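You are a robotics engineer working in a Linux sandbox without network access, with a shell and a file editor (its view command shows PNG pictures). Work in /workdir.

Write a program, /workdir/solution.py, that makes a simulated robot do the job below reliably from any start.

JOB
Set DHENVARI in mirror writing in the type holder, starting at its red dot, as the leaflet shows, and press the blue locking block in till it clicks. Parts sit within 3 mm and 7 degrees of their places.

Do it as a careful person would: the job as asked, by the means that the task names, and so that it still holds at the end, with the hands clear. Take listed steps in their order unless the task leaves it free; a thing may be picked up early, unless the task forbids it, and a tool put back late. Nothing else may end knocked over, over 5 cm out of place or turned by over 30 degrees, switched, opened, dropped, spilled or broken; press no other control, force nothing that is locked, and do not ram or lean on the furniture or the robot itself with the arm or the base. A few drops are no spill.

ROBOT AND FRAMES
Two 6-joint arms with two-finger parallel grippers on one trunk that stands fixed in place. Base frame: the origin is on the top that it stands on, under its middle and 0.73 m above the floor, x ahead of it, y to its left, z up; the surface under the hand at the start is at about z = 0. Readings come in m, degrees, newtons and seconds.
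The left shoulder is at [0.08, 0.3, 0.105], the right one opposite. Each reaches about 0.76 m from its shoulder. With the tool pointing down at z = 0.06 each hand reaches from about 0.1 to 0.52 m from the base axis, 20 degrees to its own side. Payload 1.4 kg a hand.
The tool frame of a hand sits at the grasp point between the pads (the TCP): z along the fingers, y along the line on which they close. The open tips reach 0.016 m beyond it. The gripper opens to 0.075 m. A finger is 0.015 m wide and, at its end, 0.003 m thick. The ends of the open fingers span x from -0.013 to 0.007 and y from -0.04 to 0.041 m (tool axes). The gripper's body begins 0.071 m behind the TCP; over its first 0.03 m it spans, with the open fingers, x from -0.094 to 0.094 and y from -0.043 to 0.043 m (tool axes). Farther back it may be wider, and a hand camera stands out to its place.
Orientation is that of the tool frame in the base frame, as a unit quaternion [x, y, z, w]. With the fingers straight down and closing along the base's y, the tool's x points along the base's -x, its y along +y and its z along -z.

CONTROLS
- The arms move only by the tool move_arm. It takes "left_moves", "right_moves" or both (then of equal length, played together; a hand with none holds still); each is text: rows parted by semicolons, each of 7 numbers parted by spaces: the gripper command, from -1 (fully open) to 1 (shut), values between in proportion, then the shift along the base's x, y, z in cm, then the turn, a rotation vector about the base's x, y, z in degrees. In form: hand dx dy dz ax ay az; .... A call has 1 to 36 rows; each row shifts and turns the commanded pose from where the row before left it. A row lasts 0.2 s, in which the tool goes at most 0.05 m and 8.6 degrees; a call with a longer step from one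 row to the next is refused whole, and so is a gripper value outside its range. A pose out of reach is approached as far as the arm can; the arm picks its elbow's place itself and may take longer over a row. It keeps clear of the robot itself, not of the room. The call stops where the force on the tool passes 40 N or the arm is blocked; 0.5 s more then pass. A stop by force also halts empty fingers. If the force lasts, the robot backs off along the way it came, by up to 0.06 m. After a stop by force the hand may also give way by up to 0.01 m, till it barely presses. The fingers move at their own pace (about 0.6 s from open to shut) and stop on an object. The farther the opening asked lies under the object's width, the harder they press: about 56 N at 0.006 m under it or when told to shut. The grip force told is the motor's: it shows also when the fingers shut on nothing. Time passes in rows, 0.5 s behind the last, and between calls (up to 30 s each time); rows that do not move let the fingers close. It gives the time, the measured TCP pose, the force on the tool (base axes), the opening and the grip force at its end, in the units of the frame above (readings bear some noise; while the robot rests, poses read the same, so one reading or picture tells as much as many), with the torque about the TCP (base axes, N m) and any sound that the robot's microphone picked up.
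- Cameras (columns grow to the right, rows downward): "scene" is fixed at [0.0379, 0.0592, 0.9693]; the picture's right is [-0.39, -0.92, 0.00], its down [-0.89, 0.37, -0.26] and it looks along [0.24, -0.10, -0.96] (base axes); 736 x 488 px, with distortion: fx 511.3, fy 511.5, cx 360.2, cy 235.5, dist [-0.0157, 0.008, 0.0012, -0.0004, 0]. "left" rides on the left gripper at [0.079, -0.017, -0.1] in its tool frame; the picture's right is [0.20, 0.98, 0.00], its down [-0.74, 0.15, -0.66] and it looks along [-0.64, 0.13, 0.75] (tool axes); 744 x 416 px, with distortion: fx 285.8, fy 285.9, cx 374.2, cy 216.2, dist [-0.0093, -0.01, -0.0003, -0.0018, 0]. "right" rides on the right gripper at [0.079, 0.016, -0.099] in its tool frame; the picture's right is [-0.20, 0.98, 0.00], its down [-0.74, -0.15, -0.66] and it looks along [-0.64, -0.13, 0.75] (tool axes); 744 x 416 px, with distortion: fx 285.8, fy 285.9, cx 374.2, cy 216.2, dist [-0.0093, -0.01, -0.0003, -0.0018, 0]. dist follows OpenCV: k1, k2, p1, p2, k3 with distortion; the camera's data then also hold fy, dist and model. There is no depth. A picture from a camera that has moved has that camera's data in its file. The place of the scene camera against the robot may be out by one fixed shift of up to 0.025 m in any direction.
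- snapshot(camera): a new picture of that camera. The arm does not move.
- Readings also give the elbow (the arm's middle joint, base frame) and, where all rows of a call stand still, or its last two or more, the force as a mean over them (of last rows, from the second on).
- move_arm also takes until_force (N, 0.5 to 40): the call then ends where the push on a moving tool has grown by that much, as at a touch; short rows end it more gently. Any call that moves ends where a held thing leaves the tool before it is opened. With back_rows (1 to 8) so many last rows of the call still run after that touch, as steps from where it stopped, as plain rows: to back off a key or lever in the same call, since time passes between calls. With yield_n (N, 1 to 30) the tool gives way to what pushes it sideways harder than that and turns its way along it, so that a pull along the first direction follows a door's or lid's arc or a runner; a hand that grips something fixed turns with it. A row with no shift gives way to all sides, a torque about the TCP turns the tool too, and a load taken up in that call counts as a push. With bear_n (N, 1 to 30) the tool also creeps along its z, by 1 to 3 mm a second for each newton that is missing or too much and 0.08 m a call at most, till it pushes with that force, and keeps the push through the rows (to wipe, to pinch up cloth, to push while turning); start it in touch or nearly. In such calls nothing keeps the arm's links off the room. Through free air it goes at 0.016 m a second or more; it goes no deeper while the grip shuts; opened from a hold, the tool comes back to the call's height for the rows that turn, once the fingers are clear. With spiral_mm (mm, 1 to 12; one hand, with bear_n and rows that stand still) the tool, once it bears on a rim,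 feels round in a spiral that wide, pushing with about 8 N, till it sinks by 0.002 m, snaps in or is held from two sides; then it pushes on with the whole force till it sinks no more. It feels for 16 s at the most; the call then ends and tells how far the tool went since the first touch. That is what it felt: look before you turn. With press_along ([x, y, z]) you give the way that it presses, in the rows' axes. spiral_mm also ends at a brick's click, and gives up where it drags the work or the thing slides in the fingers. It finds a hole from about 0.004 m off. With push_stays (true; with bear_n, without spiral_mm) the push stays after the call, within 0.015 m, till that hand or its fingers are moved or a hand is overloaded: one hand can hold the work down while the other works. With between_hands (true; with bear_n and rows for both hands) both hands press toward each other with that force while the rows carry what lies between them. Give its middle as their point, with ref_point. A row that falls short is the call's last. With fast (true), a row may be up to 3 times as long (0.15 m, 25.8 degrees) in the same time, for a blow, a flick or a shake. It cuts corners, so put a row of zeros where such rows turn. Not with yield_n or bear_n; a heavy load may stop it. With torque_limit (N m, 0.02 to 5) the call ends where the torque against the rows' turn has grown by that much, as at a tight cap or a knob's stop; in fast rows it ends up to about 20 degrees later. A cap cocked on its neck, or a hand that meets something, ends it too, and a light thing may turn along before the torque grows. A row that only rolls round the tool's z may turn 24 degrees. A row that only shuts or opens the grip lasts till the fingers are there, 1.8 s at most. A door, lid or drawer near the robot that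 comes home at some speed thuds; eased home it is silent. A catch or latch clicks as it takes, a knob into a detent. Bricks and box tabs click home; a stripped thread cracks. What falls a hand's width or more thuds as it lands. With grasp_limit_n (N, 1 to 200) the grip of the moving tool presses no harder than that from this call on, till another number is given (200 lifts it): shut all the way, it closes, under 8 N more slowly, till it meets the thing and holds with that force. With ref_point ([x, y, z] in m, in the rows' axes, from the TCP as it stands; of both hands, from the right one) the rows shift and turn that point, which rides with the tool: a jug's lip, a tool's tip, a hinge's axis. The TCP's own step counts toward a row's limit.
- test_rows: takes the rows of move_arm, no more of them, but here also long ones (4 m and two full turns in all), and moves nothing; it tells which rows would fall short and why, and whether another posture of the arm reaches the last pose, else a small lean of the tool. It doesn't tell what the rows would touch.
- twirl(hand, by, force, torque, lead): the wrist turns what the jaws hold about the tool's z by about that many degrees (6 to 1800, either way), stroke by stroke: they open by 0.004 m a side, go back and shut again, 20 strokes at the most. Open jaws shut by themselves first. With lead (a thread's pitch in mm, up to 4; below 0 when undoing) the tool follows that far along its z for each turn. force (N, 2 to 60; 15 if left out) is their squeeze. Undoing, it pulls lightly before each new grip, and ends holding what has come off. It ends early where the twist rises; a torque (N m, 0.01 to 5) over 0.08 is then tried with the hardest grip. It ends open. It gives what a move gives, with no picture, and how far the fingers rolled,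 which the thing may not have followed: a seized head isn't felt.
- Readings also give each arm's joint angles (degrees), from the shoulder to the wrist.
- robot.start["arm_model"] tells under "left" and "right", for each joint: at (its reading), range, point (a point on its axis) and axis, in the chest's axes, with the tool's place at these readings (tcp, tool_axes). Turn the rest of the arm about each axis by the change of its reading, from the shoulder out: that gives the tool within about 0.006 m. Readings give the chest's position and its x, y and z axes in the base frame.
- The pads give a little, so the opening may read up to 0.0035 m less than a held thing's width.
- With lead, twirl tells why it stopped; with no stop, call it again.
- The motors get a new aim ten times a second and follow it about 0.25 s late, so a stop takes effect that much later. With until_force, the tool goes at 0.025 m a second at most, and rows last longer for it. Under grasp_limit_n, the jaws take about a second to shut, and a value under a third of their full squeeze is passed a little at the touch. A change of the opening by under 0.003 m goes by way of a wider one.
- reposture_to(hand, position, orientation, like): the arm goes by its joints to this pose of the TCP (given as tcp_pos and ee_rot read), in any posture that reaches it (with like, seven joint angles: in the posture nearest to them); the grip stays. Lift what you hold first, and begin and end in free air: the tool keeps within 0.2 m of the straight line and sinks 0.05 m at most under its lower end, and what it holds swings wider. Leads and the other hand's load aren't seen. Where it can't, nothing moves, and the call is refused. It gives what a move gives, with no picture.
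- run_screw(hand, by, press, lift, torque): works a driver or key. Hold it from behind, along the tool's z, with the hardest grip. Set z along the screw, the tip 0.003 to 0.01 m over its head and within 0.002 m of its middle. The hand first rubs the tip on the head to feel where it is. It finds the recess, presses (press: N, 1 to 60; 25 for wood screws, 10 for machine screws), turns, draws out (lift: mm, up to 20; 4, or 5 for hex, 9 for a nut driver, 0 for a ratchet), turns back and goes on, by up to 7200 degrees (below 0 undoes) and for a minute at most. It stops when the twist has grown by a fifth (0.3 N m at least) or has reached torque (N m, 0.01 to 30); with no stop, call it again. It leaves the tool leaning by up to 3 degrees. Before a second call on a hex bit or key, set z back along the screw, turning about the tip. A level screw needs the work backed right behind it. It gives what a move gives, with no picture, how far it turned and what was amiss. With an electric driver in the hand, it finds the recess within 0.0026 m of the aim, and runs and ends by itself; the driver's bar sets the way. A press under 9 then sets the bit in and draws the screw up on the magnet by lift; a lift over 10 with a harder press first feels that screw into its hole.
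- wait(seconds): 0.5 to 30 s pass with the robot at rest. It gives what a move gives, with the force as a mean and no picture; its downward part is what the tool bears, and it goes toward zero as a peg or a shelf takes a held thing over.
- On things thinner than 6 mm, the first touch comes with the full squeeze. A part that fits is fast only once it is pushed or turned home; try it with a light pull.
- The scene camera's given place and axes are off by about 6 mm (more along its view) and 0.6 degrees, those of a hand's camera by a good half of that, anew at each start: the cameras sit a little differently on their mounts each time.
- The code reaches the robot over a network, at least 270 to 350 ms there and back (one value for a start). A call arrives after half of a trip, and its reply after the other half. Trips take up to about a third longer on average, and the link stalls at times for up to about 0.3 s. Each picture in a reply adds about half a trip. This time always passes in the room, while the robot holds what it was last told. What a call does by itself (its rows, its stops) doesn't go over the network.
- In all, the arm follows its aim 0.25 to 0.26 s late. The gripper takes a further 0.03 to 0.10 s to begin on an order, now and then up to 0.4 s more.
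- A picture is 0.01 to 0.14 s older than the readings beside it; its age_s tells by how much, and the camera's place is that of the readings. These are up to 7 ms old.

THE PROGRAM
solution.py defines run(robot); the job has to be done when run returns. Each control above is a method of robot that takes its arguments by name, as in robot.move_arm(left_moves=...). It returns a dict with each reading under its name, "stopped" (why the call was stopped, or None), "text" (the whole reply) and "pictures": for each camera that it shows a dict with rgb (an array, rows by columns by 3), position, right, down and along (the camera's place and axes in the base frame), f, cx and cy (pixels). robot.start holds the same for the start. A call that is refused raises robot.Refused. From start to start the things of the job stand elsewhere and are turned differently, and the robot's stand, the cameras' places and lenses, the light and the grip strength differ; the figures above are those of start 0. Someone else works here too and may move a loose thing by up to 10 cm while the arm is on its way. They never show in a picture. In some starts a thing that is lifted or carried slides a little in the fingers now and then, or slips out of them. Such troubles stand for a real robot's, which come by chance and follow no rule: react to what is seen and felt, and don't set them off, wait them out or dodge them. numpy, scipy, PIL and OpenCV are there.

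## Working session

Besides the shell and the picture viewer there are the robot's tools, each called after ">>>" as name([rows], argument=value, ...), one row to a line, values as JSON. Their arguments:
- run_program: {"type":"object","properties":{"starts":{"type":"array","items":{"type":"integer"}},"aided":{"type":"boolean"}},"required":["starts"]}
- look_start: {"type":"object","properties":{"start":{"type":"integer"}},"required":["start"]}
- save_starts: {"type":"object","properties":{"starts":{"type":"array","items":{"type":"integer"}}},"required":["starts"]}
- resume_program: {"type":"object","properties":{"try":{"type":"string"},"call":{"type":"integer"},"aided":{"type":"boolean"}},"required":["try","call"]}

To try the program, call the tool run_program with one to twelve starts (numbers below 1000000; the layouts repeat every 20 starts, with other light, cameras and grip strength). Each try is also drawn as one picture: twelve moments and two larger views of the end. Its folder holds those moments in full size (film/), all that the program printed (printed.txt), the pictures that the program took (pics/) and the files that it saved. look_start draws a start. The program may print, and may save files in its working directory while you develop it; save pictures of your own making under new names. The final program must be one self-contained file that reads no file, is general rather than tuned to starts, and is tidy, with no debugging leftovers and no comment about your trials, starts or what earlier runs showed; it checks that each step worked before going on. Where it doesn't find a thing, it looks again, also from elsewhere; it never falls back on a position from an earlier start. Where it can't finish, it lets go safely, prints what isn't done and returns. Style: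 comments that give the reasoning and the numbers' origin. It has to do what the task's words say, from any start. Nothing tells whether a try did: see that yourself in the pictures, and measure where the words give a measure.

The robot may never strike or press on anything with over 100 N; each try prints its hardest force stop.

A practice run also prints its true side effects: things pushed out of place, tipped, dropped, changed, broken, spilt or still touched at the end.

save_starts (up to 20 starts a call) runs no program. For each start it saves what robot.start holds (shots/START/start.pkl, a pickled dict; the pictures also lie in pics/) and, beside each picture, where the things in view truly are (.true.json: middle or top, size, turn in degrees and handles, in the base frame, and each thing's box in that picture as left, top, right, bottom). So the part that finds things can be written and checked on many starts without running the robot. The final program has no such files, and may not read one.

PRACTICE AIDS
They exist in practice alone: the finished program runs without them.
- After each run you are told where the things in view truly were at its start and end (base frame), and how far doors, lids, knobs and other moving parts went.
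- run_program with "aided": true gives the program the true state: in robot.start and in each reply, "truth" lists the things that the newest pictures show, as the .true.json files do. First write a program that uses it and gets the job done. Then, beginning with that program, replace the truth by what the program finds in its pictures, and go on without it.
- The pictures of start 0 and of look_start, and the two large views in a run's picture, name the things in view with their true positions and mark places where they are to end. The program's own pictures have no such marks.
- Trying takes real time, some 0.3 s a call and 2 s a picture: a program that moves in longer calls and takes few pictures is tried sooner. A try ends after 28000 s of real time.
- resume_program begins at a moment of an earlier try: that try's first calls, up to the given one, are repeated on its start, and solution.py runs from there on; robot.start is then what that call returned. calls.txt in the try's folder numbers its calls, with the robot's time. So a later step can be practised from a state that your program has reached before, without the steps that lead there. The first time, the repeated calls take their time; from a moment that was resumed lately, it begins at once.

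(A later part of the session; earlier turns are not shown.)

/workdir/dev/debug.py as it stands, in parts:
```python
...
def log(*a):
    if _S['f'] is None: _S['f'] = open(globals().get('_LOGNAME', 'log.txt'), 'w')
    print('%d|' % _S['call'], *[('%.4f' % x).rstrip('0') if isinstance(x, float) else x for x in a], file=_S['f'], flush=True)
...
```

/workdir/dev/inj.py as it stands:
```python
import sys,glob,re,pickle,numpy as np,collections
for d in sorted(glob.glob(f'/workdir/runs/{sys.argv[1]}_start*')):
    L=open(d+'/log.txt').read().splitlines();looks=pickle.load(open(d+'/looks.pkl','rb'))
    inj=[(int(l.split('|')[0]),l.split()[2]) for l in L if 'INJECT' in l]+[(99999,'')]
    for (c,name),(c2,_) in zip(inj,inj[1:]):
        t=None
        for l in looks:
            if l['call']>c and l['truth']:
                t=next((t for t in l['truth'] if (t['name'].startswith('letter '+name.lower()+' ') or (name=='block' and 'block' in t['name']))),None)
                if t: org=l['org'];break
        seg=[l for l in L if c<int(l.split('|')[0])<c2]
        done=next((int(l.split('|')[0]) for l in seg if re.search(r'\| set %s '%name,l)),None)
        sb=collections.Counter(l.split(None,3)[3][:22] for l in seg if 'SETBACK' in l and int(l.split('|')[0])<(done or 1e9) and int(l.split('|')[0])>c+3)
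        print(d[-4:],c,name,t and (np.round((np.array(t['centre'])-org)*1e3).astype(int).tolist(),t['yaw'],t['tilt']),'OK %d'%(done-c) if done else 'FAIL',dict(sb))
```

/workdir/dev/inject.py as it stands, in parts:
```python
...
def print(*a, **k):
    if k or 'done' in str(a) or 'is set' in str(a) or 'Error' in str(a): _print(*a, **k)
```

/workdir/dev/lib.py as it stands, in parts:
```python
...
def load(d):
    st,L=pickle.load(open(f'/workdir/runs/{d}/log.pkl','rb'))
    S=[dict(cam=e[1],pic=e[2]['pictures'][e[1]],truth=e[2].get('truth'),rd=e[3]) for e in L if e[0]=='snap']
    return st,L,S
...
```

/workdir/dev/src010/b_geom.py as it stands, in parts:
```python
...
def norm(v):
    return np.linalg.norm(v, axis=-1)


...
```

>>> run_program(starts=[1025,1027,1028,1029,1031,1033,1034,1035,1038,1039], aided=true)

```text
start 1025: the program ran to its end; ended at 1097 s after 442 calls; force stops 0; side effects: none; picture: runs/012_start1025/film.png
truly, at the start (base frame, m): letter d slug middle [0.248, 0.432, 0.024], turned 27.0 degrees; letter h slug middle [0.254, 0.38, 0.024], turned -56.0 degrees; letter e slug middle [0.408, 0.333, 0.024], turned 27.0 degrees; letter n slug middle [0.441, 0.27, 0.024], turned -99.0 degrees; letter v slug middle [0.289, -0.13, 0.024], turned 12.0 degrees; letter a slug middle [0.326, 0.434, 0.024], turned 16.0 degrees; letter r slug middle [0.391, -0.004, 0.024], turned -46.0 degrees; letter i slug middle [0.224, 0.129, 0.024], turned 54.0 degrees; locking block middle [0.293, -0.199, 0.023], turned -139.0 degrees; blue t-shirt middle [0.605, -0.242, 0.044]; letter o slug middle [0.368, -0.04, 0.024], turned -90.0 degrees; letter s slug middle [0.288, 0.005, 0.024], turned -96.0 degrees; type holder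 middle [0.348, 0.155, 0.023], turned -90.0 degrees; orange polishing cloth middle [0.566, 0.601, 0.021]; type kit board middle [0.343, 0.155, 0.018], turned -90.0 degrees
truly, at the end (base frame, m): letter d slug middle [0.303, 0.097, 0.036], turned -90.0 degrees; letter h slug middle [0.303, 0.112, 0.036], turned -90.0 degrees; letter e slug middle [0.304, 0.126, 0.036], turned -90.0 degrees; letter n slug middle [0.304, 0.14, 0.036], turned -90.0 degrees; letter v slug middle [0.303, 0.155, 0.036], turned -90.0 degrees; letter a slug middle [0.303, 0.17, 0.036], turned -90.0 degrees; letter r slug middle [0.303, 0.184, 0.036], turned -90.0 degrees; letter i slug middle [0.303, 0.195, 0.036], turned 90.0 degrees; locking block middle [0.303, 0.21, 0.035], turned 90.0 degrees; orange polishing cloth middle [0.566, 0.601, 0.021]; type holder middle [0.348, 0.155, 0.023], turned -90.0 degrees; type kit board middle [0.343, 0.155, 0.018], turned -90.0 degrees; leaflet middle [0.597, 0.224, 0.133], turned -88.0 degrees; blue t-shirt middle [0.605, -0.242, 0.044]; letter o slug middle [0.368, -0.04, 0.024], turned -90.0 degrees
DHENVARI is set, and the block has clicked in.

start 1027: the program ran to its end; ended at 1449 s after 548 calls; force stops 0; side effects: none; picture: runs/012_start1027/film.png
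truly, at the start (base frame, m): letter d slug middle [0.239, 0.027, 0.024], turned -103.0 degrees; letter h slug middle [0.273, 0.397, 0.024], turned -126.0 degrees; letter e slug middle [0.197, 0.153, 0.012], turned -155.0 degrees; letter n slug middle [0.418, -0.216, 0.024], turned -133.0 degrees; letter v slug middle [0.191, 0.061, 0.012], turned 3.0 degrees; letter a slug middle [0.45, 0.371, 0.024], turned 2.0 degrees; letter r slug middle [0.302, -0.22, 0.024], turned 51.0 degrees; letter i slug middle [0.405, 0.311, 0.024], turned -167.0 degrees; locking block middle [0.272, -0.086, 0.023], turned -117.0 degrees; type kit board middle [0.343, 0.105, 0.018], turned -90.0 degrees; blue t-shirt middle [0.605, -0.292, 0.044]; type holder middle [0.348, 0.105, 0.023], turned -90.0 degrees; letter o slug middle [0.368, -0.09, 0.024], turned -90.0 degrees; letter s slug middle [0.288, -0.045, 0.024], turned -96.0 degrees; orange polishing cloth middle [0.566, 0.551, 0.021]; leaflet middle [0.604, 0.033, 0.133], turned -89.0 degrees
truly, at the end (base frame, m): letter d slug middle [0.303, 0.047, 0.036], turned -90.0 degrees; letter h slug middle [0.304, 0.062, 0.036], turned 90.0 degrees; letter e slug middle [0.303, 0.076, 0.036], turned -90.0 degrees; letter n slug middle [0.303, 0.09, 0.036], turned 90.0 degrees; letter v slug middle [0.303, 0.104, 0.036], turned -90.0 degrees; letter a slug middle [0.303, 0.119, 0.036], turned -90.0 degrees; letter r slug middle [0.303, 0.134, 0.036], turned -90.0 degrees; letter i slug middle [0.303, 0.145, 0.036], turned -90.0 degrees; locking block middle [0.303, 0.159, 0.035], turned -90.0 degrees; orange polishing cloth middle [0.566, 0.551, 0.021]; type holder middle [0.348, 0.104, 0.023], turned -90.0 degrees; type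 kit board middle [0.343, 0.105, 0.018], turned -90.0 degrees; blue t-shirt middle [0.605, -0.292, 0.044]; letter o slug middle [0.368, -0.09, 0.024], turned -90.0 degrees; letter s slug middle [0.288, -0.045, 0.024], turned -96.0 degrees
DHENVARI is set, and the block has clicked in.

start 1028: the program ran to its end; ended at 830 s after 362 calls; force stops 0; side effects: none; picture: runs/012_start1028/film.png
truly, at the start (base frame, m): letter d slug middle [0.344, 0.372, 0.024], turned -73.0 degrees; letter h slug middle [0.218, 0.274, 0.024], turned -170.0 degrees; letter e slug middle [0.224, 0.01, 0.024], turned -6.0 degrees; letter n slug middle [0.352, -0.116, 0.024], turned -45.0 degrees; letter v slug middle [0.397, -0.183, 0.024], turned -72.0 degrees; letter a slug middle [0.336, 0.476, 0.024], turned 4.0 degrees; letter r slug middle [0.397, -0.148, 0.024], turned -121.0 degrees; letter i slug middle [0.259, 0.405, 0.024], turned -17.0 degrees; locking block middle [0.297, -0.159, 0.023], turned 165.0 degrees; type kit board middle [0.343, 0.155, 0.018], turned -90.0 degrees; type holder middle [0.348, 0.155, 0.023], turned -90.0 degrees; leaflet middle [0.602, 0.231, 0.133], turned -91.0 degrees; blue t-shirt middle [0.605, -0.242, 0.044]; letter o slug middle [0.368, -0.04, 0.024], turned -90.0 degrees; letter s slug middle [0.288, 0.005, 0.024], turned -96.0 degrees; orange polishing cloth middle [0.566, 0.601, 0.021]
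truly, at the end (base frame, m): letter d slug middle [0.303, 0.098, 0.036], turned -90.0 degrees; letter h slug middle [0.302, 0.112, 0.036], turned 90.0 degrees; letter e slug middle [0.303, 0.126, 0.036], turned -90.0 degrees; letter n slug middle [0.303, 0.14, 0.036], turned 90.0 degrees; letter v slug middle [0.302, 0.155, 0.036], turned -90.0 degrees; letter a slug middle [0.303, 0.17, 0.036], turned -90.0 degrees; letter r slug middle [0.297, 0.135, 0.059], turned -102.0 degrees; letter i slug middle [0.259, 0.405, 0.024], turned -17.0 degrees; locking block middle [0.297, -0.159, 0.023], turned 165.0 degrees; type holder middle [0.348, 0.155, 0.023], turned -90.0 degrees; type kit board middle [0.343, 0.155, 0.018], turned -90.0 degrees; orange polishing cloth middle [0.566, 0.601, 0.021]; leaflet middle [0.602, 0.231, 0.133], turned -91.0 degrees; blue t-shirt middle [0.605, -0.242, 0.044]
Not done: still to be set are N, V, A, R, I, block

start 1029: the program ran to its end; ended at 1544 s after 590 calls; force stops 0; side effects: none; picture: runs/012_start1029/film.png
truly, at the start (base frame, m): letter d slug middle [0.421, 0.174, 0.024], turned -37.0 degrees; letter h slug middle [0.358, 0.202, 0.024], turned -156.0 degrees; letter e slug middle [0.375, 0.296, 0.024], turned 24.0 degrees; letter n slug middle [0.22, 0.109, 0.024], turned -76.0 degrees; letter v slug middle [0.442, -0.133, 0.024], turned -34.0 degrees; letter a slug middle [0.199, 0.198, 0.012], turned 28.0 degrees; letter r slug middle [0.265, -0.323, 0.024], turned -148.0 degrees; letter i slug middle [0.235, 0.078, 0.024], turned -111.0 degrees; locking block middle [0.403, -0.187, 0.023], turned 178.0 degrees; letter o slug middle [0.368, -0.19, 0.024], turned -90.0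 degrees; letter s slug middle [0.288, -0.145, 0.024], turned -96.0 degrees; blue t-shirt middle [0.605, -0.392, 0.044]; orange polishing cloth middle [0.566, 0.451, 0.021]; type kit board middle [0.343, 0.005, 0.018], turned -90.0 degrees; type holder middle [0.348, 0.005, 0.023], turned -90.0 degrees; leaflet middle [0.605, 0.026, 0.133], turned -85.0 degrees
truly, at the end (base frame, m): letter d slug middle [0.303, -0.052, 0.036], turned -90.0 degrees; letter h slug middle [0.303, -0.037, 0.036], turned 90.0 degrees; letter e slug middle [0.303, -0.023, 0.036], turned -90.0 degrees; letter n slug middle [0.303, -0.009, 0.036], turned -90.0 degrees; letter v slug middle [0.303, 0.005, 0.036], turned -90.0 degrees; letter a slug middle [0.303, 0.02, 0.036], turned -90.0 degrees; letter r slug middle [0.303, 0.035, 0.036], turned -90.0 degrees; letter i slug middle [0.304, 0.046, 0.036], turned -90.0 degrees; locking block middle [0.303, 0.06, 0.035], turned -90.0 degrees; letter o slug middle [0.368, -0.19, 0.024], turned -90.0 degrees; orange polishing cloth middle [0.566, 0.451, 0.021]; letter s slug middle [0.288, -0.145, 0.024], turned -96.0 degrees; blue t-shirt middle [0.605, -0.392, 0.044]
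DHENVARI is set, and the block has clicked in.

start 1031: the program ran to its end; ended at 2921 s after 1027 calls; force stops 0; side effects: none; picture: runs/012_start1031/film.png
truly, at the start (base frame, m): letter d slug middle [0.236, -0.016, 0.024], turned -5.0 degrees; letter h slug middle [0.441, 0.293, 0.024], turned 2.0 degrees; letter e slug middle [0.22, 0.158, 0.024], turned -174.0 degrees; letter n slug middle [0.4, -0.254, 0.024], turned 160.0 degrees; letter v slug middle [0.224, -0.151, 0.024], turned -150.0 degrees; letter a slug middle [0.316, 0.313, 0.024], turned -152.0 degrees; letter r slug middle [0.443, -0.162, 0.024], turned 161.0 degrees; letter i slug middle [0.189, 0.096, 0.012], turned -95.0 degrees; locking block middle [0.243, -0.25, 0.023], turned -66.0 degrees; letter o slug middle [0.368, -0.19, 0.024], turned -90.0 degrees; letter s slug middle [0.288, -0.145, 0.024], turned -96.0 degrees; blue t-shirt middle [0.605, -0.392, 0.044]; orange polishing cloth middle [0.566, 0.451, 0.021]; leaflet middle [0.614, 0.09, 0.133], turned -85.0 degrees; type kit board middle [0.343, 0.005, 0.018], turned -90.0 degrees; type holder middle [0.348, 0.005, 0.023], turned -90.0 degrees
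truly, at the end (base frame, m): letter d slug middle [0.304, -0.053, 0.036], turned -90.0 degrees; letter h slug middle [0.304, -0.038, 0.036], turned 90.0 degrees; letter e slug middle [0.304, -0.024, 0.036], turned -90.0 degrees; letter n slug middle [0.304, -0.01, 0.036], turned 90.0 degrees; letter v slug middle [0.304, 0.005, 0.036], turned -90.0 degrees; letter a slug middle [0.305, 0.02, 0.036], turned -90.0 degrees; letter r slug middle [0.304, 0.034, 0.036], turned -90.0 degrees; letter i slug middle [0.305, 0.045, 0.036], turned -90.0 degrees; locking block middle [0.305, 0.06, 0.035], turned 90.0 degrees; orange polishing cloth middle [0.566, 0.451, 0.021]; letter o slug middle [0.368, -0.19, 0.024], turned -90.0 degrees; letter s slug middle [0.288, -0.145, 0.024], turned -96.0 degrees; blue t-shirt middle [0.605, -0.392, 0.044]
DHENVARI is set, and the block has clicked in.

start 1033: the program ran to its end; ended at 2846 s after 1015 calls; force stops 0; side effects: none; picture: runs/012_start1033/film.png
truly, at the start (base frame, m): letter d slug middle [0.165, 0.109, 0.024], turned 176.0 degrees; letter h slug middle [0.228, 0.202, 0.024], turned 47.0 degrees; letter e slug middle [0.183, -0.165, 0.024], turned -60.0 degrees; letter n slug middle [0.182, -0.129, 0.024], turned -13.0 degrees; letter v slug middle [0.187, 0.041, 0.024], turned -156.0 degrees; letter a slug middle [0.339, 0.265, 0.024], turned -147.0 degrees; letter r slug middle [0.369, -0.236, 0.024], turned 82.0 degrees; letter i slug middle [0.384, 0.14, 0.024], turned 110.0 degrees; locking block middle [0.268, -0.36, 0.023], turned -168.0 degrees; letter o slug middle [0.318, -0.24, 0.024], turned -90.0 degrees; orange polishing cloth middle [0.516, 0.401, 0.021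]; letter s slug middle [0.238, -0.195, 0.024], turned -96.0 degrees; blue t-shirt middle [0.555, -0.442, 0.044]; leaflet middle [0.573, 0.087, 0.133], turned -92.0 degrees; type kit board middle [0.293, -0.045, 0.018], turned -90.0 degrees; type holder middle [0.298, -0.045, 0.023], turned -90.0 degrees
truly, at the end (base frame, m): letter d slug middle [0.253, -0.102, 0.036], turned -90.0 degrees; letter h slug middle [0.253, -0.088, 0.036], turned -90.0 degrees; letter e slug middle [0.253, -0.074, 0.036], turned -90.0 degrees; letter n slug middle [0.253, -0.06, 0.036], turned 90.0 degrees; letter v slug middle [0.253, -0.045, 0.036], turned -90.0 degrees; letter a slug middle [0.253, -0.03, 0.036], turned -90.0 degrees; letter r slug middle [0.253, -0.015, 0.036], turned -90.0 degrees; letter i slug middle [0.253, -0.004, 0.036], turned 90.0 degrees; locking block middle [0.388, -0.212, 0.021], turned 57.0 degrees; blue t-shirt middle [0.555, -0.442, 0.044]; orange polishing cloth middle [0.516, 0.401, 0.021]; letter o slug middle [0.318, -0.24, 0.024], turned -90.0 degrees; leaflet middle [0.573, 0.087, 0.133], turned -92.0 degrees
 1378, in snapshot
    view.pose, rates = model.camera(arm.q)
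                       ~~~~~~~~~~~~^^^^^^^
  File "solution.py", line 421, in camera
    base, torques = self.true_base(), self.gravity_torques(q)
                                      ~~~~~~~~~~~~~~~~~~~~^^^
  File "solution.py", line 392, in gravity_torques
    tool, axes, points = self.chain(q)
                         ~~~~~~~~~~^^^
  File "solution.py", line 349, in chain
    for j, angle in enumerate(q - self.rest):
                              ~~^~~~~~~~~~~
TypeError: unsupported operand type(s) for -: 'NoneType' and 'float'

start 1034: the program ran to its end; ended at 1560 s after 586 calls; force stops 0; side effects: none; picture: runs/012_start1034/film.png
truly, at the start (base frame, m): letter d slug middle [0.352, 0.319, 0.024], turned -147.0 degrees; letter h slug middle [0.254, 0.175, 0.024], turned -103.0 degrees; letter e slug middle [0.429, -0.137, 0.024], turned -13.0 degrees; letter n slug middle [0.219, -0.174, 0.024], turned -7.0 degrees; letter v slug middle [0.399, -0.237, 0.024], turned -168.0 degrees; letter a slug middle [0.192, 0.109, 0.012], turned 180.0 degrees; letter r slug middle [0.437, -0.182, 0.024], turned -123.0 degrees; letter i slug middle [0.255, 0.286, 0.024], turned -30.0 degrees; locking block middle [0.395, -0.307, 0.023], turned 7.0 degrees; letter o slug middle [0.368, -0.19, 0.024], turned -90.0 degrees; letter s slug middle [0.288, -0.145, 0.024], turned -96.0 degrees; blue t-shirt middle [0.605, -0.392, 0.044]; orange polishing cloth middle [0.566, 0.451, 0.021]; type kit board middle [0.343, 0.005, 0.018], turned -90.0 degrees; leaflet middle [0.619, 0.065, 0.133], turned -93.0 degrees; type holder middle [0.348, 0.005, 0.023], turned -90.0 degrees
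truly, at the end (base frame, m): letter d slug middle [0.303, -0.052, 0.036], turned -90.0 degrees; letter h slug middle [0.303, -0.038, 0.036], turned 90.0 degrees; letter e slug middle [0.303, -0.024, 0.036], turned -90.0 degrees; letter n slug middle [0.303, -0.01, 0.036], turned 90.0 degrees; letter v slug middle [0.303, 0.005, 0.036], turned -90.0 degrees; letter a slug middle [0.303, 0.02, 0.036], turned -90.0 degrees; letter r slug middle [0.303, 0.035, 0.036], turned -90.0 degrees; letter i slug middle [0.303, 0.045, 0.036], turned -90.0 degrees; locking block middle [0.303, 0.06, 0.035], turned -90.0 degrees; orange polishing cloth middle [0.566, 0.451, 0.021]; letter o slug middle [0.368, -0.19, 0.024], turned -90.0 degrees; blue t-shirt middle [0.605, -0.392, 0.044]; letter s slug middle [0.288, -0.145, 0.024], turned -96.0 degrees
DHENVARI is set, and the block has clicked in.

start 1035: the program ran to its end; ended at 927 s after 392 calls; force stops 0; side effects: none; picture: runs/012_start1035/film.png
truly, at the start (base frame, m): letter d slug middle [0.307, 0.069, 0.024], turned -137.0 degrees; letter h slug middle [0.242, 0.168, 0.024], turned -17.0 degrees; letter e slug middle [0.269, 0.224, 0.024], turned -124.0 degrees; letter n slug middle [0.357, -0.364, 0.024], turned 177.0 degrees; letter v slug middle [0.227, -0.312, 0.024], turned -85.0 degrees; letter a slug middle [0.435, 0.274, 0.024], turned 161.0 degrees; letter r slug middle [0.402, -0.263, 0.024], turned 22.0 degrees; letter i slug middle [0.225, -0.004, 0.024], turned 121.0 degrees; locking block middle [0.422, -0.169, 0.023], turned -149.0 degrees; letter o slug middle [0.368, -0.24, 0.024], turned -90.0 degrees; orange polishing cloth middle [0.566, 0.401, 0.021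]; blue t-shirt middle [0.605, -0.442, 0.044]; type kit board middle [0.343, -0.045, 0.018], turned -90.0 degrees; type holder middle [0.348, -0.045, 0.023], turned -90.0 degrees; leaflet middle [0.608, -0.028, 0.133], turned -90.0 degrees
truly, at the end (base frame, m): letter d slug middle [0.303, -0.102, 0.036], turned -90.0 degrees; letter h slug middle [0.303, -0.088, 0.036], turned -90.0 degrees; letter e slug middle [0.303, -0.074, 0.036], turned -90.0 degrees; letter n slug middle [0.303, -0.06, 0.036], turned -90.0 degrees; letter v slug middle [0.303, -0.044, 0.036], turned -90.0 degrees; letter a slug middle [0.375, -0.043, 0.041], turned 129.0 degrees; letter r slug middle [0.402, -0.263, 0.024], turned 22.0 degrees; letter i slug middle [0.225, -0.004, 0.024], turned 121.0 degrees; locking block middle [0.422, -0.169, 0.023], turned -149.0 degrees; letter o slug middle [0.368, -0.24, 0.024], turned -90.0 degrees; orange polishing cloth middle [0.566, 0.401, 0.021]; blue t-shirt middle [0.605, -0.442, 0.044]; type holder middle [0.348, -0.045, 0.023], turned -90.0 degrees; type kit board middle [0.343, -0.045, 0.018], turned -90.0 degrees
Not done: still to be set are A, R, I, block

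start 1038: the program ran to its end; ended at 1301 s after 499 calls; force stops 0; side effects: none; picture: runs/012_start1038/film.png
truly, at the start (base frame, m): letter d slug middle [0.217, 0.162, 0.024], turned -42.0 degrees; letter h slug middle [0.337, 0.376, 0.024], turned -179.0 degrees; letter e slug middle [0.394, 0.362, 0.024], turned -171.0 degrees; letter n slug middle [0.22, -0.022, 0.024], turned 1.0 degrees; letter v slug middle [0.224, -0.128, 0.024], turned 61.0 degrees; letter a slug middle [0.337, 0.208, 0.024], turned 141.0 degrees; letter r slug middle [0.431, -0.251, 0.024], turned 12.0 degrees; letter i slug middle [0.258, 0.271, 0.024], turned 156.0 degrees; locking block middle [0.243, -0.191, 0.023], turned 177.0 degrees; letter o slug middle [0.368, -0.14, 0.024], turned -90.0 degrees; blue t-shirt middle [0.605, -0.342, 0.044]; letter s slug middle [0.288, -0.095, 0.024], turned -96.0 degrees; type kit board middle [0.343, 0.055, 0.018], turned -90.0 degrees; type holder middle [0.348, 0.055, 0.023], turned -90.0 degrees; orange polishing cloth middle [0.566, 0.501, 0.021]; leaflet middle [0.622, 0.1, 0.133], turned -87.0 degrees
truly, at the end (base frame, m): letter d slug middle [0.303, -0.002, 0.036], turned -90.0 degrees; letter h slug middle [0.303, 0.012, 0.036], turned 90.0 degrees; letter e slug middle [0.303, 0.026, 0.036], turned -90.0 degrees; letter n slug middle [0.303, 0.04, 0.036], turned 90.0 degrees; letter v slug middle [0.303, 0.055, 0.036], turned -90.0 degrees; letter a slug middle [0.303, 0.07, 0.036], turned -90.0 degrees; letter r slug middle [0.303, 0.085, 0.036], turned -90.0 degrees; letter i slug middle [0.303, 0.095, 0.036], turned 90.0 degrees; locking block middle [0.303, 0.11, 0.035], turned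 -89.0 degrees; orange polishing cloth middle [0.566, 0.501, 0.021]; letter o slug middle [0.368, -0.14, 0.024], turned -90.0 degrees; blue t-shirt middle [0.605, -0.342, 0.044]; letter s slug middle [0.288, -0.095, 0.024], turned -96.0 degrees; type holder middle [0.348, 0.055, 0.023], turned -90.0 degrees; type kit board middle [0.343, 0.055, 0.018], turned -90.0 degrees
DHENVARI is set, and the block has clicked in.

start 1039: the program ran to its end; ended at 1986 s after 737 calls; force stops 0; side effects: none; picture: runs/012_start1039/film.png
truly, at the start (base frame, m): letter d slug middle [0.311, 0.449, 0.024], turned 19.0 degrees; letter h slug middle [0.198, 0.144, 0.012], turned -15.0 degrees; letter e slug middle [0.447, 0.294, 0.024], turned 109.0 degrees; letter v slug middle [0.311, 0.285, 0.024], turned -72.0 degrees; letter a slug middle [0.409, 0.402, 0.024], turned -111.0 degrees; letter r slug middle [0.366, 0.001, 0.024], turned 77.0 degrees; letter i slug middle [0.207, 0.108, 0.012], turned -4.0 degrees; locking block middle [0.338, -0.173, 0.023], turned -47.0 degrees; type kit board middle [0.343, 0.155, 0.018], turned -90.0 degrees; type holder middle [0.348, 0.155, 0.023], turned -90.0 degrees; blue t-shirt middle [0.605, -0.242, 0.044]; leaflet middle [0.597, 0.113, 0.133], turned -91.0 degrees; letter o slug middle [0.368, -0.04, 0.024], turned -90.0 degrees; letter s slug middle [0.288, 0.005, 0.024], turned -96.0 degrees; orange polishing cloth middle [0.566, 0.601, 0.021]
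truly, at the end (base frame, m): letter d slug middle [0.303, 0.097, 0.036], turned -90.0 degrees; letter h slug middle [0.303, 0.112, 0.036], turned -90.0 degrees; letter e slug middle [0.303, 0.126, 0.036], turned -90.0 degrees; letter n slug middle [0.303, 0.14, 0.036], turned -90.0 degrees; letter v slug middle [0.303, 0.155, 0.036], turned -90.0 degrees; letter a slug middle [0.303, 0.17, 0.036], turned -90.0 degrees; letter r slug middle [0.303, 0.185, 0.036], turned -90.0 degrees; letter i slug middle [0.303, 0.195, 0.036], turned -90.0 degrees; locking block middle [0.303, 0.21, 0.035], turned -90.0 degrees; type holder middle [0.348, 0.155, 0.023], turned -90.0 degrees; orange polishing cloth middle [0.566, 0.601, 0.021]; type kit board middle [0.343, 0.155, 0.018], turned -90.0 degrees; blue t-shirt middle [0.605, -0.242, 0.044]
DHENVARI is set, and the block has clicked in.
```

```bash
cd /workdir
python dev/inj.py 012; sed -n 46,100p src/c_arm.py
```

```text
1025 125 N ([-2, 44, 34], 0.0, 90) OK 65 {}
1025 235 R ([2, -56, 59], -68.0, 0) OK 60 {}
1025 312 I ([17, 76, 38], 171.0, 90) OK 45 {}
1025 390 block ([-116, 55, 11], -46.0, 0) OK 49 {}
1027 132 N ([-15, 22, 46], -100.0, 0) OK 34 {}
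1027 191 A ([-118, 5, 8], -45.0, 90) OK 51 {}
1027 285 I ([86, -51, 22], 64.0, 90) OK 71 {'it does not show where': 1}
1027 373 block ([89, 30, 21], 174.0, 90) OK 170 {'it does not show where': 1, 'it did not click': 2}
1028 69 D ([-1, 16, 36], -180.0, 57) OK 67 {}
1028 242 R ([-6, -20, 59], -102.0, 0) FAIL {}
1029 71 D ([24, 36, 46], -84.0, 0) OK 72 {'it has slipped out of ': 1}
1029 151 H ([1, 15, 39], 84.0, 47) OK 88 {}
1029 317 A ([-18, 48, 46], -101.0, 0) OK 33 {}
1029 404 block ([-35, -42, 44], -89.0, 90) OK 183 {'it lies otherwise than': 1, 'it does not show where': 1, 'it did not click': 2}
1031 89 H ([-2, 5, 39], -89.0, 47) OK 94 {'the left arm was stopp': 1}
1031 211 N ([2, 14, 40], -67.0, 61) OK 120 {}
1031 424 I ([26, -7, 38], -124.0, 90) OK 61 {}
1031 501 block ([82, 36, 22], 90.0, 90) OK 523 {'it lies otherwise than': 2, 'it did not click': 6, 'the left arm was stopp': 3, 'the right arm was stop': 1, 'the fingers do not get': 1}

    def read_pose(self, q):
        return self.chain(q)[0]

    def flat(self, vector):
        """A vector in the plane of the arm at rest, as a complex number (outward + i up)."""
        return complex(vector[0] * self.axes[1, 1] - vector[1] * self.axes[1, 0], vector[2])

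    def solve(self, pose):
        """Joint angles at which the motors read this pose (elbow up), or None."""
        across, (foot, shoulder, elbow, wrist) = self.axes[1], self.points[:4]
        centre = pose.apply(self.centre) - foot
        swing = np.angle(complex(self.flat(centre).real, centre @ across))
        axes = rot_z(-swing) @ pose.R @ self.tool.R.T   # how the hand is turned from its rest
        roll_axis = axes @ self.axes[5]
        pitch = self.flat(roll_axis) / self.flat(self.axes[5])
        pitch /= abs(pitch)
        reach = (complex(norm(centre[:2]), centre[2]) + pitch * self.flat(wrist - self.tool.apply(self.centre))
                 - self.flat(shoulder - foot))
        upper, fore = self.flat(elbow - shoulder), self.flat(wrist - elbow)
        cosine = (abs(reach) ** 2 + abs(upper) ** 2 - abs(fore) ** 2) / (2 * abs(reach * upper))
        if abs(cosine) >= 1:
            return None
        raised = reach * abs(upper / reach) * np.exp(1j * np.arccos(cosine))
        slopes = -np.angle([raised / upper, (reach - raised) / fore, pitch])
        sideways = np.arcsin(self.axes[5] @ across) - np.arcsin(np.clip(roll_axis @ across, -1, 1))
        unrolled = rot(across * slopes[2]) @ rot(self.axes[4] * sideways)
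        rolled = unrolled.T @ axes @ self.axes[4]
        roll = np.arctan2(rolled @ cross_matrix(self.axes[5]) @ self.axes[4], rolled @ self.axes[4])
        return self.rest + (swing, slopes[0], slopes[1] - slopes[0], slopes[2] - slopes[1], sideways, roll)

    def margin(self, q):
        """How far the joints are from their stops, and the elbow from being straight."""
        if q is None:
            return -np.inf
        return min((q - self.range[:, 0]).min(), (self.range[:, 1] - q).min(), q[2] - 20 * DEG)

    def gravity_torques(self, q):
        tool, axes, points = self.chain(q)
        centres = np.vstack([(points[1:5] + points[2:6]) / 2, tool.apply([-0.04, 0, -0.09])])
        beyond = np.triu(np.ones((6, 6)))[:, 1:] * LINK_MASSES
        levers = beyond @ centres - beyond.sum(1)[:, None] * points
        return -9.81 * (levers[:, 1] * axes[:, 0] - levers[:, 0] * axes[:, 1])

    def true_base(self):
        """The robot's frame in the kit's frame; its error turns about the shoulder."""
        return (self.base * Pose(self.points[0])).moved(self.errors[BASE]) * Pose(-self.points[0])

    def true_mount(self):
        return self.mount.moved(self.errors[MOUNT])

    def bent(self, q):
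        return q + self.errors[OFFSETS] + self.errors[SAG] * self.gravity_torques(q)

    def true_pose(self, q):Traceback (most recent call last):
  File "/workdir/dev/inj.py", line 11, in <module>
    seg=[l for l in L if c<int(l.split('|')[0])<c2]
                           ~~~^^^^^^^^^^^^^^^^^
ValueError: invalid literal for int() with base 10: '  File "solution.py", line 1986, in run'
```

```bash
cd /workdir && sed -i "s/L=open(d+'\/log.txt').read().splitlines();/L=[l for l in open(d+'\/log.txt').read().splitlines() if re.match(r'\\\\d+\\\\|',l)];/" dev/inj.py && python dev/inj.py 012 | tail -n +19; grep -E "play|SETBACK|PLAN|locate" runs/012_start1033/log.txt | tail -7 | cut -c1-220; grep -E "PLAN|SETBACK|examined|gripped|true.*b\(" runs/012_start1033/log.txt | awk -F'|' '$1>520' | sed -E 's/true.*(b\([^)]*\)).*/true \1/' | grep -vE "true.*t[0-9]{1}\)" | grep -E "SETBACK|examined|PLAN" | cut -c1-120 | head -50
```

```text
1033 72 D ([77, -26, 19], 145.0, 90) OK 138 {'it does not show where': 1, 'the right arm was stop': 1}
1033 238 E ([-36, 134, 18], 109.0, 90) OK 68 {'it has been moved': 1}
1033 489 I ([-86, 37, 22], 87.0, 90) OK 163 {'it does not show where': 1, 'the fingers do not get': 3}
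1033 671 block ([3, 70, 43], -154.0, 90) FAIL {'the fingers do not get': 4, 'it does not show where': 3, 'what was taken for a p': 1}
1034 105 H ([-35, -32, 42], 156.0, 90) OK 57 {'it does not show where': 1, 'the left arm was stopp': 1}
1034 354 I ([-11, 69, 38], 4.0, 90) OK 48 {}
1034 419 block ([56, 63, 21], 62.0, 90) OK 164 {'it did not click': 1, 'the left arm was stopp': 1, 'it does not show where': 1}
1035 121 E ([-35, -1, 40], 13.0, 90) OK 59 {'it does not show where': 1}
1035 237 A ([25, -24, 42], 79.0, 90) FAIL {}
1038 137 N ([10, 61, 46], -97.0, 0) OK 33 {}
1038 190 V ([84, -29, 22], -121.0, 90) OK 64 {}
1038 329 I ([-4, -60, 59], 66.0, 0) OK 77 {}
1038 421 block ([35, -41, 44], -86.0, 90) OK 75 {'it lies otherwise than': 1}
1039 139 E ([2, -12, 35], 0.0, 57) OK 89 {}
1039 253 V ([-30, -56, 41], 174.0, 90) OK 59 {}
1039 359 I ([1, -31, 59], -112.0, 0) OK 283 {'what was taken for a p': 7}
1039 663 block ([68, 29, 21], -22.0, 90) OK 71 {'it does not show where': 1}
1008| locate right None None
1009| play right 22 t 2840.7 tcp [ 254.6 -449.6  237. ] off [ 355.8 -426.6  126.1  -18.   -24.8  -83.6] F [1.9, -0.9, 2.1] op 0.075 
1010| locate right None None
1011| play right 9 t 2842.7 tcp [ 256.8 -446.3  237.4] off [ 174.3 -404.4  129.7  -11.2  -24.5  -82. ] F [-3.4, 1.3, -1.2] op 0.075 
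1012| locate right None None
1013| play right 12 t 2844.3 tcp [ 258.5 -447.4  237.4] off [242.3 -33.1 127.3 -28.6  -3.6  14. ] F [-5.3, 0.6, -1.7] op 0.075 
1015| play right 8 t 2846.3 tcp [ 269.6 -457.1  234.2] off [216.   -0.3 124.6  -9.6 -23.1 -27.8] F [-4.4, 2.3, -1.8] op 0.075 
530| examined ? [-63.9  -2.1  22. ] (array([ 8., 20., 24.]), array([-62.7,  -1.2,  22. ]), array([0., 1., 0.]), [0.73, 0
530| PLAN I right 0 -41. 0.022 0.008 1 (array([ -65., -100.,   12.]), 180, 42)
539| SETBACK I it does not show where it was
539| PLAN I right 0 -41. 0.022 0.008 1 (array([ -65., -100.,   12.]), 180, 42)
564| examined ? [-134.7 -100.    12. ] (array([ 8., 20., 24.]), array([-133.7,  -99.5,   12. ]), array([0., 0., 1.]), [0
564| PLAN ? left 0 -41. 0.022 0.008 1 (array([-65., 300.,  12.]), 90, 42)
585| examined ? [-62.2 300.6  22. ] (array([ 8., 20., 24.]), array([-61.8, 302.1,  22. ]), array([0., 1., 0.]), [0.74, 0
585| PLAN I right 0 -41. 0.022 0.008 1 (array([ -65., -100.,   12.]), 180, 42)
591| SETBACK I the fingers do not get round it
591| PLAN I right 0 -41. 0.022 0.008 1 (array([-65., 150.,  12.]), 180, 42)
597| SETBACK I the fingers do not get round it
597| PLAN I left 0 0. 0.022 0.008 1 (array([-65., 200.,  12.]), 0, 0)
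610| PLAN I left 0 41. 0.022 0.008 1 (array([-65., 100.,  12.]), 240, -42)
615| SETBACK I the fingers do not get round it
615| PLAN I right 0 41. 0.022 0.008 1 (array([-65., 100.,  12.]), 60, -42)
630| PLAN I right 1 0. 0.034 0.02 -1 None
660| examined block [  15.5 -314.8   22. ] (array([18., 20., 21.]), array([  14.6, -315. ,   22.5]), array([0., 0., 1.])
660| PLAN block right 1 0. 0.034 0.02 -1 None
673| SETBACK block it has slipped out of the fingers
687| examined block [ 3.1 69.6 43. ] (array([18., 20., 21.]), array([ 2.8, 69.7, 43. ]), array([-1.,  0.,  0.]), [0.82, 
687| PLAN block left 1 -41. 0.034 0.02 1 (array([-20., 150.,  12.]), 180, 42)
692| SETBACK block the fingers do not get round it
692| PLAN block left 1 -41. 0.034 0.02 1 (array([-65., 250.,  12.]), 210, 42)
698| SETBACK block the fingers do not get round it
698| PLAN block left 1 -41. 0.034 0.02 1 (array([-20., 150.,  12.]), 180, 42)
774| examined block [-45.3 176.3  21. ] (array([18., 20., 21.]), array([-45.7, 174.9,  21. ]), array([-1.,  0.,  0.]), [
774| PLAN block left 1 41. 0.034 0.02 1 (array([-65.,  50.,  12.]), 300, -42)
780| SETBACK block it does not show where it was
834| examined block [-45.4 176.3  21. ] (array([18., 20., 21.]), array([-45.8, 174.5,  21. ]), array([-1.,  0.,  0.]), [
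834| PLAN block right 1 41. 0.034 0.02 1 (array([-65.,  50.,  12.]), 60, -42)
851| PLAN block left 1 0. 0.034 0.02 -1 None
856| SETBACK block it does not show where it was
896| examined ? [ 8.7 52.6 28. ] (array([14., 20., 24.]), array([ 0.3, 36.8, 34.6]), array([ 0.,  1., -0.]), [0.59, 0.62
904| examined block [-67.5  44.6  22.5] (array([18., 20., 21.]), array([-68.3,  40.3,  21. ]), array([-1.,  0.,  0.]), [
904| PLAN block right 1 -41. 0.034 0.02 1 (array([ -65., -100.,   12.]), 180, 42)
928| examined block [ 137.  -165.8   22.5] (array([18., 20., 21.]), array([ 135.2, -167.4,   21. ]), array([-1.,  0.,  0
928| PLAN block right 2 -14. 0.035 0.021 1 (array([  70., -100.,   12.]), 0, -14)
933| SETBACK block the fingers do not get round it
933| PLAN block right 2 -14. 0.035 0.021 1 (array([  70., -100.,   12.]), 0, -14)
939| SETBACK block the fingers do not get round it
939| PLAN block right 2 -27. 0.035 0.021 1 (array([  70., -100.,   12.]), 0, -27)
944| SETBACK block it does not show where it was
956| examined block [ 135.2 -167.1   21. ] []
956| SETBACK block what was taken for a part does not show from other sides
```

```bash
cd /workdir && grep -E "play|SETBACK|PLAN|EXTRA|miss" runs/012_start1033/log.txt | awk -F'|' '$1>938 && $1<970' | cut -c1-200 | sed -E 's/ t [0-9.]+//; s/  +/ /g'; python - <<'E'
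import pickle,numpy as np
st,rec=pickle.load(open('/workdir/runs/012_start1033/rec.pkl','rb'))
print(st['arm_model']['right']['range'])
for i in range(940,952):
    n,kw,r=rec[i]
    if n=='move_arm': print(i+1,kw.get('fast'),r['right_joint angles'],r['right_tcp_pos'],[ (k,r[k]) for k in r if 'allow' in k or 'short' in k or 'note' in k])
E
```

```text
939| grasp miss [-55.7 34. -55.1]
939| SETBACK block the fingers do not get round it
939| PLAN block right 2 -27. 0.035 0.021 1 (array([ 70., -100., 12.]), 0, -27)
940| play right 4 tcp [ 186.3 -199.9 133. ] off [ 55.3 -32.6 50.8 22.5 4.7 -8.8] F [-3.2, 0.2, -2.6] op 0.0349 
941| play right 5 tcp [ 188.5 -199.1 125.1] off [ 58.8 -33.2 43.6 26.1 6.3 -1.6] F [3.6, 0.0, 2.2] op 0.0448 
943| play right 5 tcp [ 191.9 -207.9 135.6] off [ 55.7 -26.2 53.4 24. 4.5 -7.9] F [-6.4, 0.7, -2.6] op 0.075 
944| SETBACK block it does not show where it was
945| EXTRA {'right hand out of reach, approached as far as the arm can': 'row 18 (row 18: joint 4 at its end (1 is at the shoulder); short by 0.003 m and 2.0 degrees)'}
945| play right 21 tcp [ 234.3 -161.9 153.2] off [ 56.8 -45.8 45.6 28.5 16.6 -27.8] F [-2.8, -0.3, 0.2] op 0.075 
947| play right 5 tcp [ 176.4 -175.6 157.6] off [ 67.2 -57.9 51.2 25.4 16.7 -28.8] F [8.2, -0.2, 4.0] op 0.075 
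949| EXTRA {'right hand out of reach, approached as far as the arm can': 'row 10 (row 10: joint 6 at its end (1 is at the shoulder); short by 0.012 m and 4.0 degrees)'}
949| play right 12 tcp [ 117.1 -239.3 177.4] off [-57.9 -85.4 89.9 -30.1 -16.7 -8.8] F [-3.9, -4.6, -3.2] op 0.075 
951| play right 13 tcp [ 144.5 -276. 146.8] off [ 25.3 -93.1 65.5 27.9 3. -6.8] F [-3.8, 3.4, -2.0] op 0.075 
953| EXTRA {'right hand out of reach, approached as far as the arm can': 'row 22 (row 22: joint 4 at its end (1 is at the shoulder); short by 0.021 m and 17.0 degrees)'}
953| play right 29 tcp [ 193.5 -297.7 168.3] off [ 32.9 -146.1 84.5 25.5 25.6 -74. ] F [-6.4, 1.4, -3.1] op 0.075 
955| play right 9 tcp [ 162.7 -296.8 170.9] off [ 42.3 -157.2 91.1 26.8 11.6 -70. ] F [6.7, -3.2, 3.2] op 0.075 
956| SETBACK block what was taken for a part does not show from other sides
957| play right 6 tcp [ 190.7 -325.2 201.9] off [ 41.2 -179.5 95.1 24.9 -11.3 -64.7] F [3.3, -2.9, 2.3] op 0.075 
959| play right 6 tcp [ 164.9 -357.5 218.4] off [ 14.8 -205.1 110. -7.7 -27. -65.5] F [0.7, -2.2, -0.7] op 0.075 
961| play right 10 tcp [ -8.6 -341.7 250.5] off [ 19.6 -273.9 138.6 -17. -32.6 -66.9] F [3.0, 4.1, 3.9] op 0.075 
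963| play right 15 tcp [ 127.1 -620.3 222.4] off [ 73.6 -163.5 112.8 -5.1 -25.9 -64.9] F [-5.7, 8.6, -7.9] op 0.075 
964| EXTRA {'left hand out of reach, approached as far as the arm can': 'row 2 (row 2: joint 4 at its end (1 is at the shoulder); short by 0.019 m and 1.0 degrees)'}
964| play left 12 tcp [183.9 420. 248.2] off [151.3 285.2 138.2 13.2 -21.1 1. ] F [-1.5, -0.3, -0.2] op 0.0745 
966| EXTRA {'left hand out of reach, approached as far as the arm can': 'row 2 (row 2: joint 4 at its end (1 is at the shoulder); short by 0.021 m and 4.0 degrees)'}
966| play left 9 tcp [183.7 422.9 248. ] off [206.2 108. 138. 21.6 -14. -47.5] F [-2.2, -0.1, -2.0] op 0.0745 
968| EXTRA {'left hand out of reach, approached as far as the arm can': 'row 2 (row 2: joint 4 at its end (1 is at the shoulder); short by 0.007 m and 1.0 degrees)'}
968| play left 12 tcp [188.4 418. 247.9] off [210.8 403.2 137.9 13.2 -21.4 0.7] F [-5.6, 0.8, -5.3] op 0.0745 
[[-148.0, 173.0], [-88.0, 118.0], [0.0, 0.0], [2.0, 175.0], [-88.0, 88.0], [2.0, 178.0], [-118.0, 118.0]]
941 None [-4.0, 16.3, 0.0, 90.6, 53.4, 63.2, 11.1] [0.4439, -0.2444, 0.1242] [("right joints allow a turn about the tool's z of", [110.0, -130.0])]
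943 None [-4.5, 26.5, 0.0, 72.6, 71.6, 65.1, 11.8] [0.4474, -0.2523, 0.1363] [("right joints allow a turn about the tool's z of", [110.0, -130.0])]
945 True [0.4, 44.3, 0.0, 40.7, 87.0, 59.7, 6.8] [0.4893, -0.209, 0.1563] [("right joints allow a turn about the tool's z of", [110.0, -130.0])]
947 None [-0.6, 31.0, 0.0, 61.3, 84.7, 61.0, 4.0] [0.4315, -0.2207, 0.1614] [("right joints allow a turn about the tool's z of", [120.0, -120.0])]
949 True [20.0, -5.7, 0.0, 107.5, 69.6, 138.7, 117.3] [0.374, -0.2911, 0.1688] [("right joints allow a turn about the tool's z of", [0.0, -250.0])]
951 True [-18.2, 4.9, 0.0, 100.1, 54.4, 58.9, 5.3] [0.4007, -0.318, 0.1469] [("right joints allow a turn about the tool's z of", [120.0, -130.0])]
```

```bash
cd /workdir && python - <<'E'
import re,glob,numpy as np
for d in sorted(glob.glob('runs/01[012]_*')):
    first={}
    for l in open(d+'/log.txt'):
        m=re.match(r'(\d+)\| play (\w+).*off \[([^\]]*)\].*op \S+ ?(.*)',l)
        if m and not m[4].strip():
            o=np.array(m[3].split(),float)
            if (np.linalg.norm(o[:2])>22 or np.linalg.norm(o[3:])>9): first.setdefault(m[2],[]).append(int(m[1]))
    oor=[int(l.split('|')[0]) for l in open(d+'/log.txt') if 'out of reach' in l]
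    if first or oor: print(d,{k:(v[:3],len(v)) for k,v in first.items()},oor[:5])
E
grep -E "play|SETBACK|PLAN|EXTRA|miss" runs/012_start1033/log.txt | awk -F'|' '$1>908 && $1<930' | cut -c1-190 | sed -E 's/ t [0-9.]+//; s/  +/ /g'; grep -E "play left" runs/012_start1033/log.txt | awk -F'|' '$1>880 && $1<930' | cut -c1-150 | sed -E 's/ t [0-9.]+//; s/  +/ /g' | tail -3
```

```text
runs/011_start1013 {'right': ([676, 678, 680], 17)} [370, 371, 676, 678, 688]
runs/012_start1033 {'left': ([716, 717, 720], 74), 'right': ([914, 915, 917], 44)} [549, 613, 614, 720, 723]
909| play right 12 tcp [-71. 38.7 33.8] off [-1.6 -2.1 5.4 0.4 0.1 0. ] F [1.4, 2.0, -1.5] op 0.0342 
910| grasp miss [ 0.4 0.7 -3.3]
911| play right 9 tcp [-70. 38.9 30.8] off [-2.3 -2.7 6.6 0.3 0.1 0.3] F [-0.1, 0.0, 0.5] op 0.0342 
912| grasp miss [ 1.3 1.4 -1.7]
913| play right 1 tcp [-69.9 39. 30.7] off [-1.8 -2.8 6.7 0.3 0. 0.2] F [0.0, -0.9, -0.6] op 0.019 
914| EXTRA {'right hand out of reach, approached as far as the arm can': 'row 20 (row 20: joint 4 at its end (1 is at the shoulder); short by 0.008 m and 1.0 degrees)'}
914| play right 36 tcp [ 146.8 -227.7 148.3] off [203.9 -57.2 17.6 26.2 -3.5 -88.2] F [-9.3, 1.2, -5.3] op 0.019 
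915| play right 13 tcp [ 133.4 -165.6 111.4] off [206.6 -65.6 19.8 39.9 4. -83.3] F [4.1, 2.1, 2.2] op 0.019 
917| play right 14 tcp [ 132.6 -175.2 61.7] off [205.7 -75.1 30.2 40.5 3. -82.3] F [-2.1, 0.2, -0.3] op 0.019 
918| play right 1 tcp [ 132.6 -175.2 61.5] off [205.7 -75.1 30.1 40.4 3.2 -82.5] F [0.2, 1.3, 1.0] op 0.0343 
919| play right 4 tcp [ 132.8 -167.4 111.1] off [206. -67.3 19.5 39.6 3.6 -82.6] F [0.3, -0.5, -2.2] op 0.0343 
921| EXTRA {'right hand out of reach, approached as far as the arm can': 'row 20 (row 20: joint 6 at its end (1 is at the shoulder); short by 0.011 m and 10.0 degrees)'}
921| play right 29 tcp [ 242.4 -175. 101.8] off [123.6 -3.8 19.6 3.1 -36.2 -12.5] F [-6.7, -1.2, -2.6] op 0.0752 
923| play right 14 tcp [ 242.7 -181.8 94.7] off [119.9 -0.1 13.4 36.5 3.8 -2.3] F [-7.3, 1.8, -3.1] op 0.0752 
925| EXTRA {'right hand out of reach, approached as far as the arm can': 'row 7 (row 7: joint 4 at its end (1 is at the shoulder); short by 0.004 m and 9.0 degrees)'}
925| play right 14 tcp [ 247.3 -192.2 96.4] off [ 98.7 -8.7 15.1 13.3 34.7 -47.9] F [3.3, -2.1, 2.8] op 0.0752 
927| EXTRA {'right hand out of reach, approached as far as the arm can': 'row 2 (row 2: joint 4 at its end (1 is at the shoulder); short by 0.003 m and 6.0 degrees)'}
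927| play right 8 tcp [ 244. -188.2 91.2] off [101.7 -44.8 9.3 29.3 30.6 -98.3] F [1.0, 0.7, 1.1] op 0.0752 
928| PLAN block right 2 -14. 0.035 0.021 1 (array([ 70., -100., 12.]), 0, -14)
929| play right 12 tcp [ 230.5 -204.8 105.8] off [ 99.1 -37.3 23.5 36.8 -41.5 -92.2] F [-3.8, -2.6, -1.5] op 0.045 
901| play left 32 tcp [176.2 421.1 250.9] off [225.1 441.9 168.6 4.4 -9.2 18.4] F [-9.2, -2.2, -8.8] op 0.0745 
903| play left 18 tcp [175.6 421.8 250.1] off [ 217.7 475.4 167.9 12.3 7.8 -165.7] F [-0.7, -0.1, -0.1] op 0.0745 
905| play left 21 tcp [178.7 423.4 247.7] off [166.5 -90. 137.7 15.7 -19. -10.8] F [-3.7, -0.4, -3.1] op 0.0745 
```

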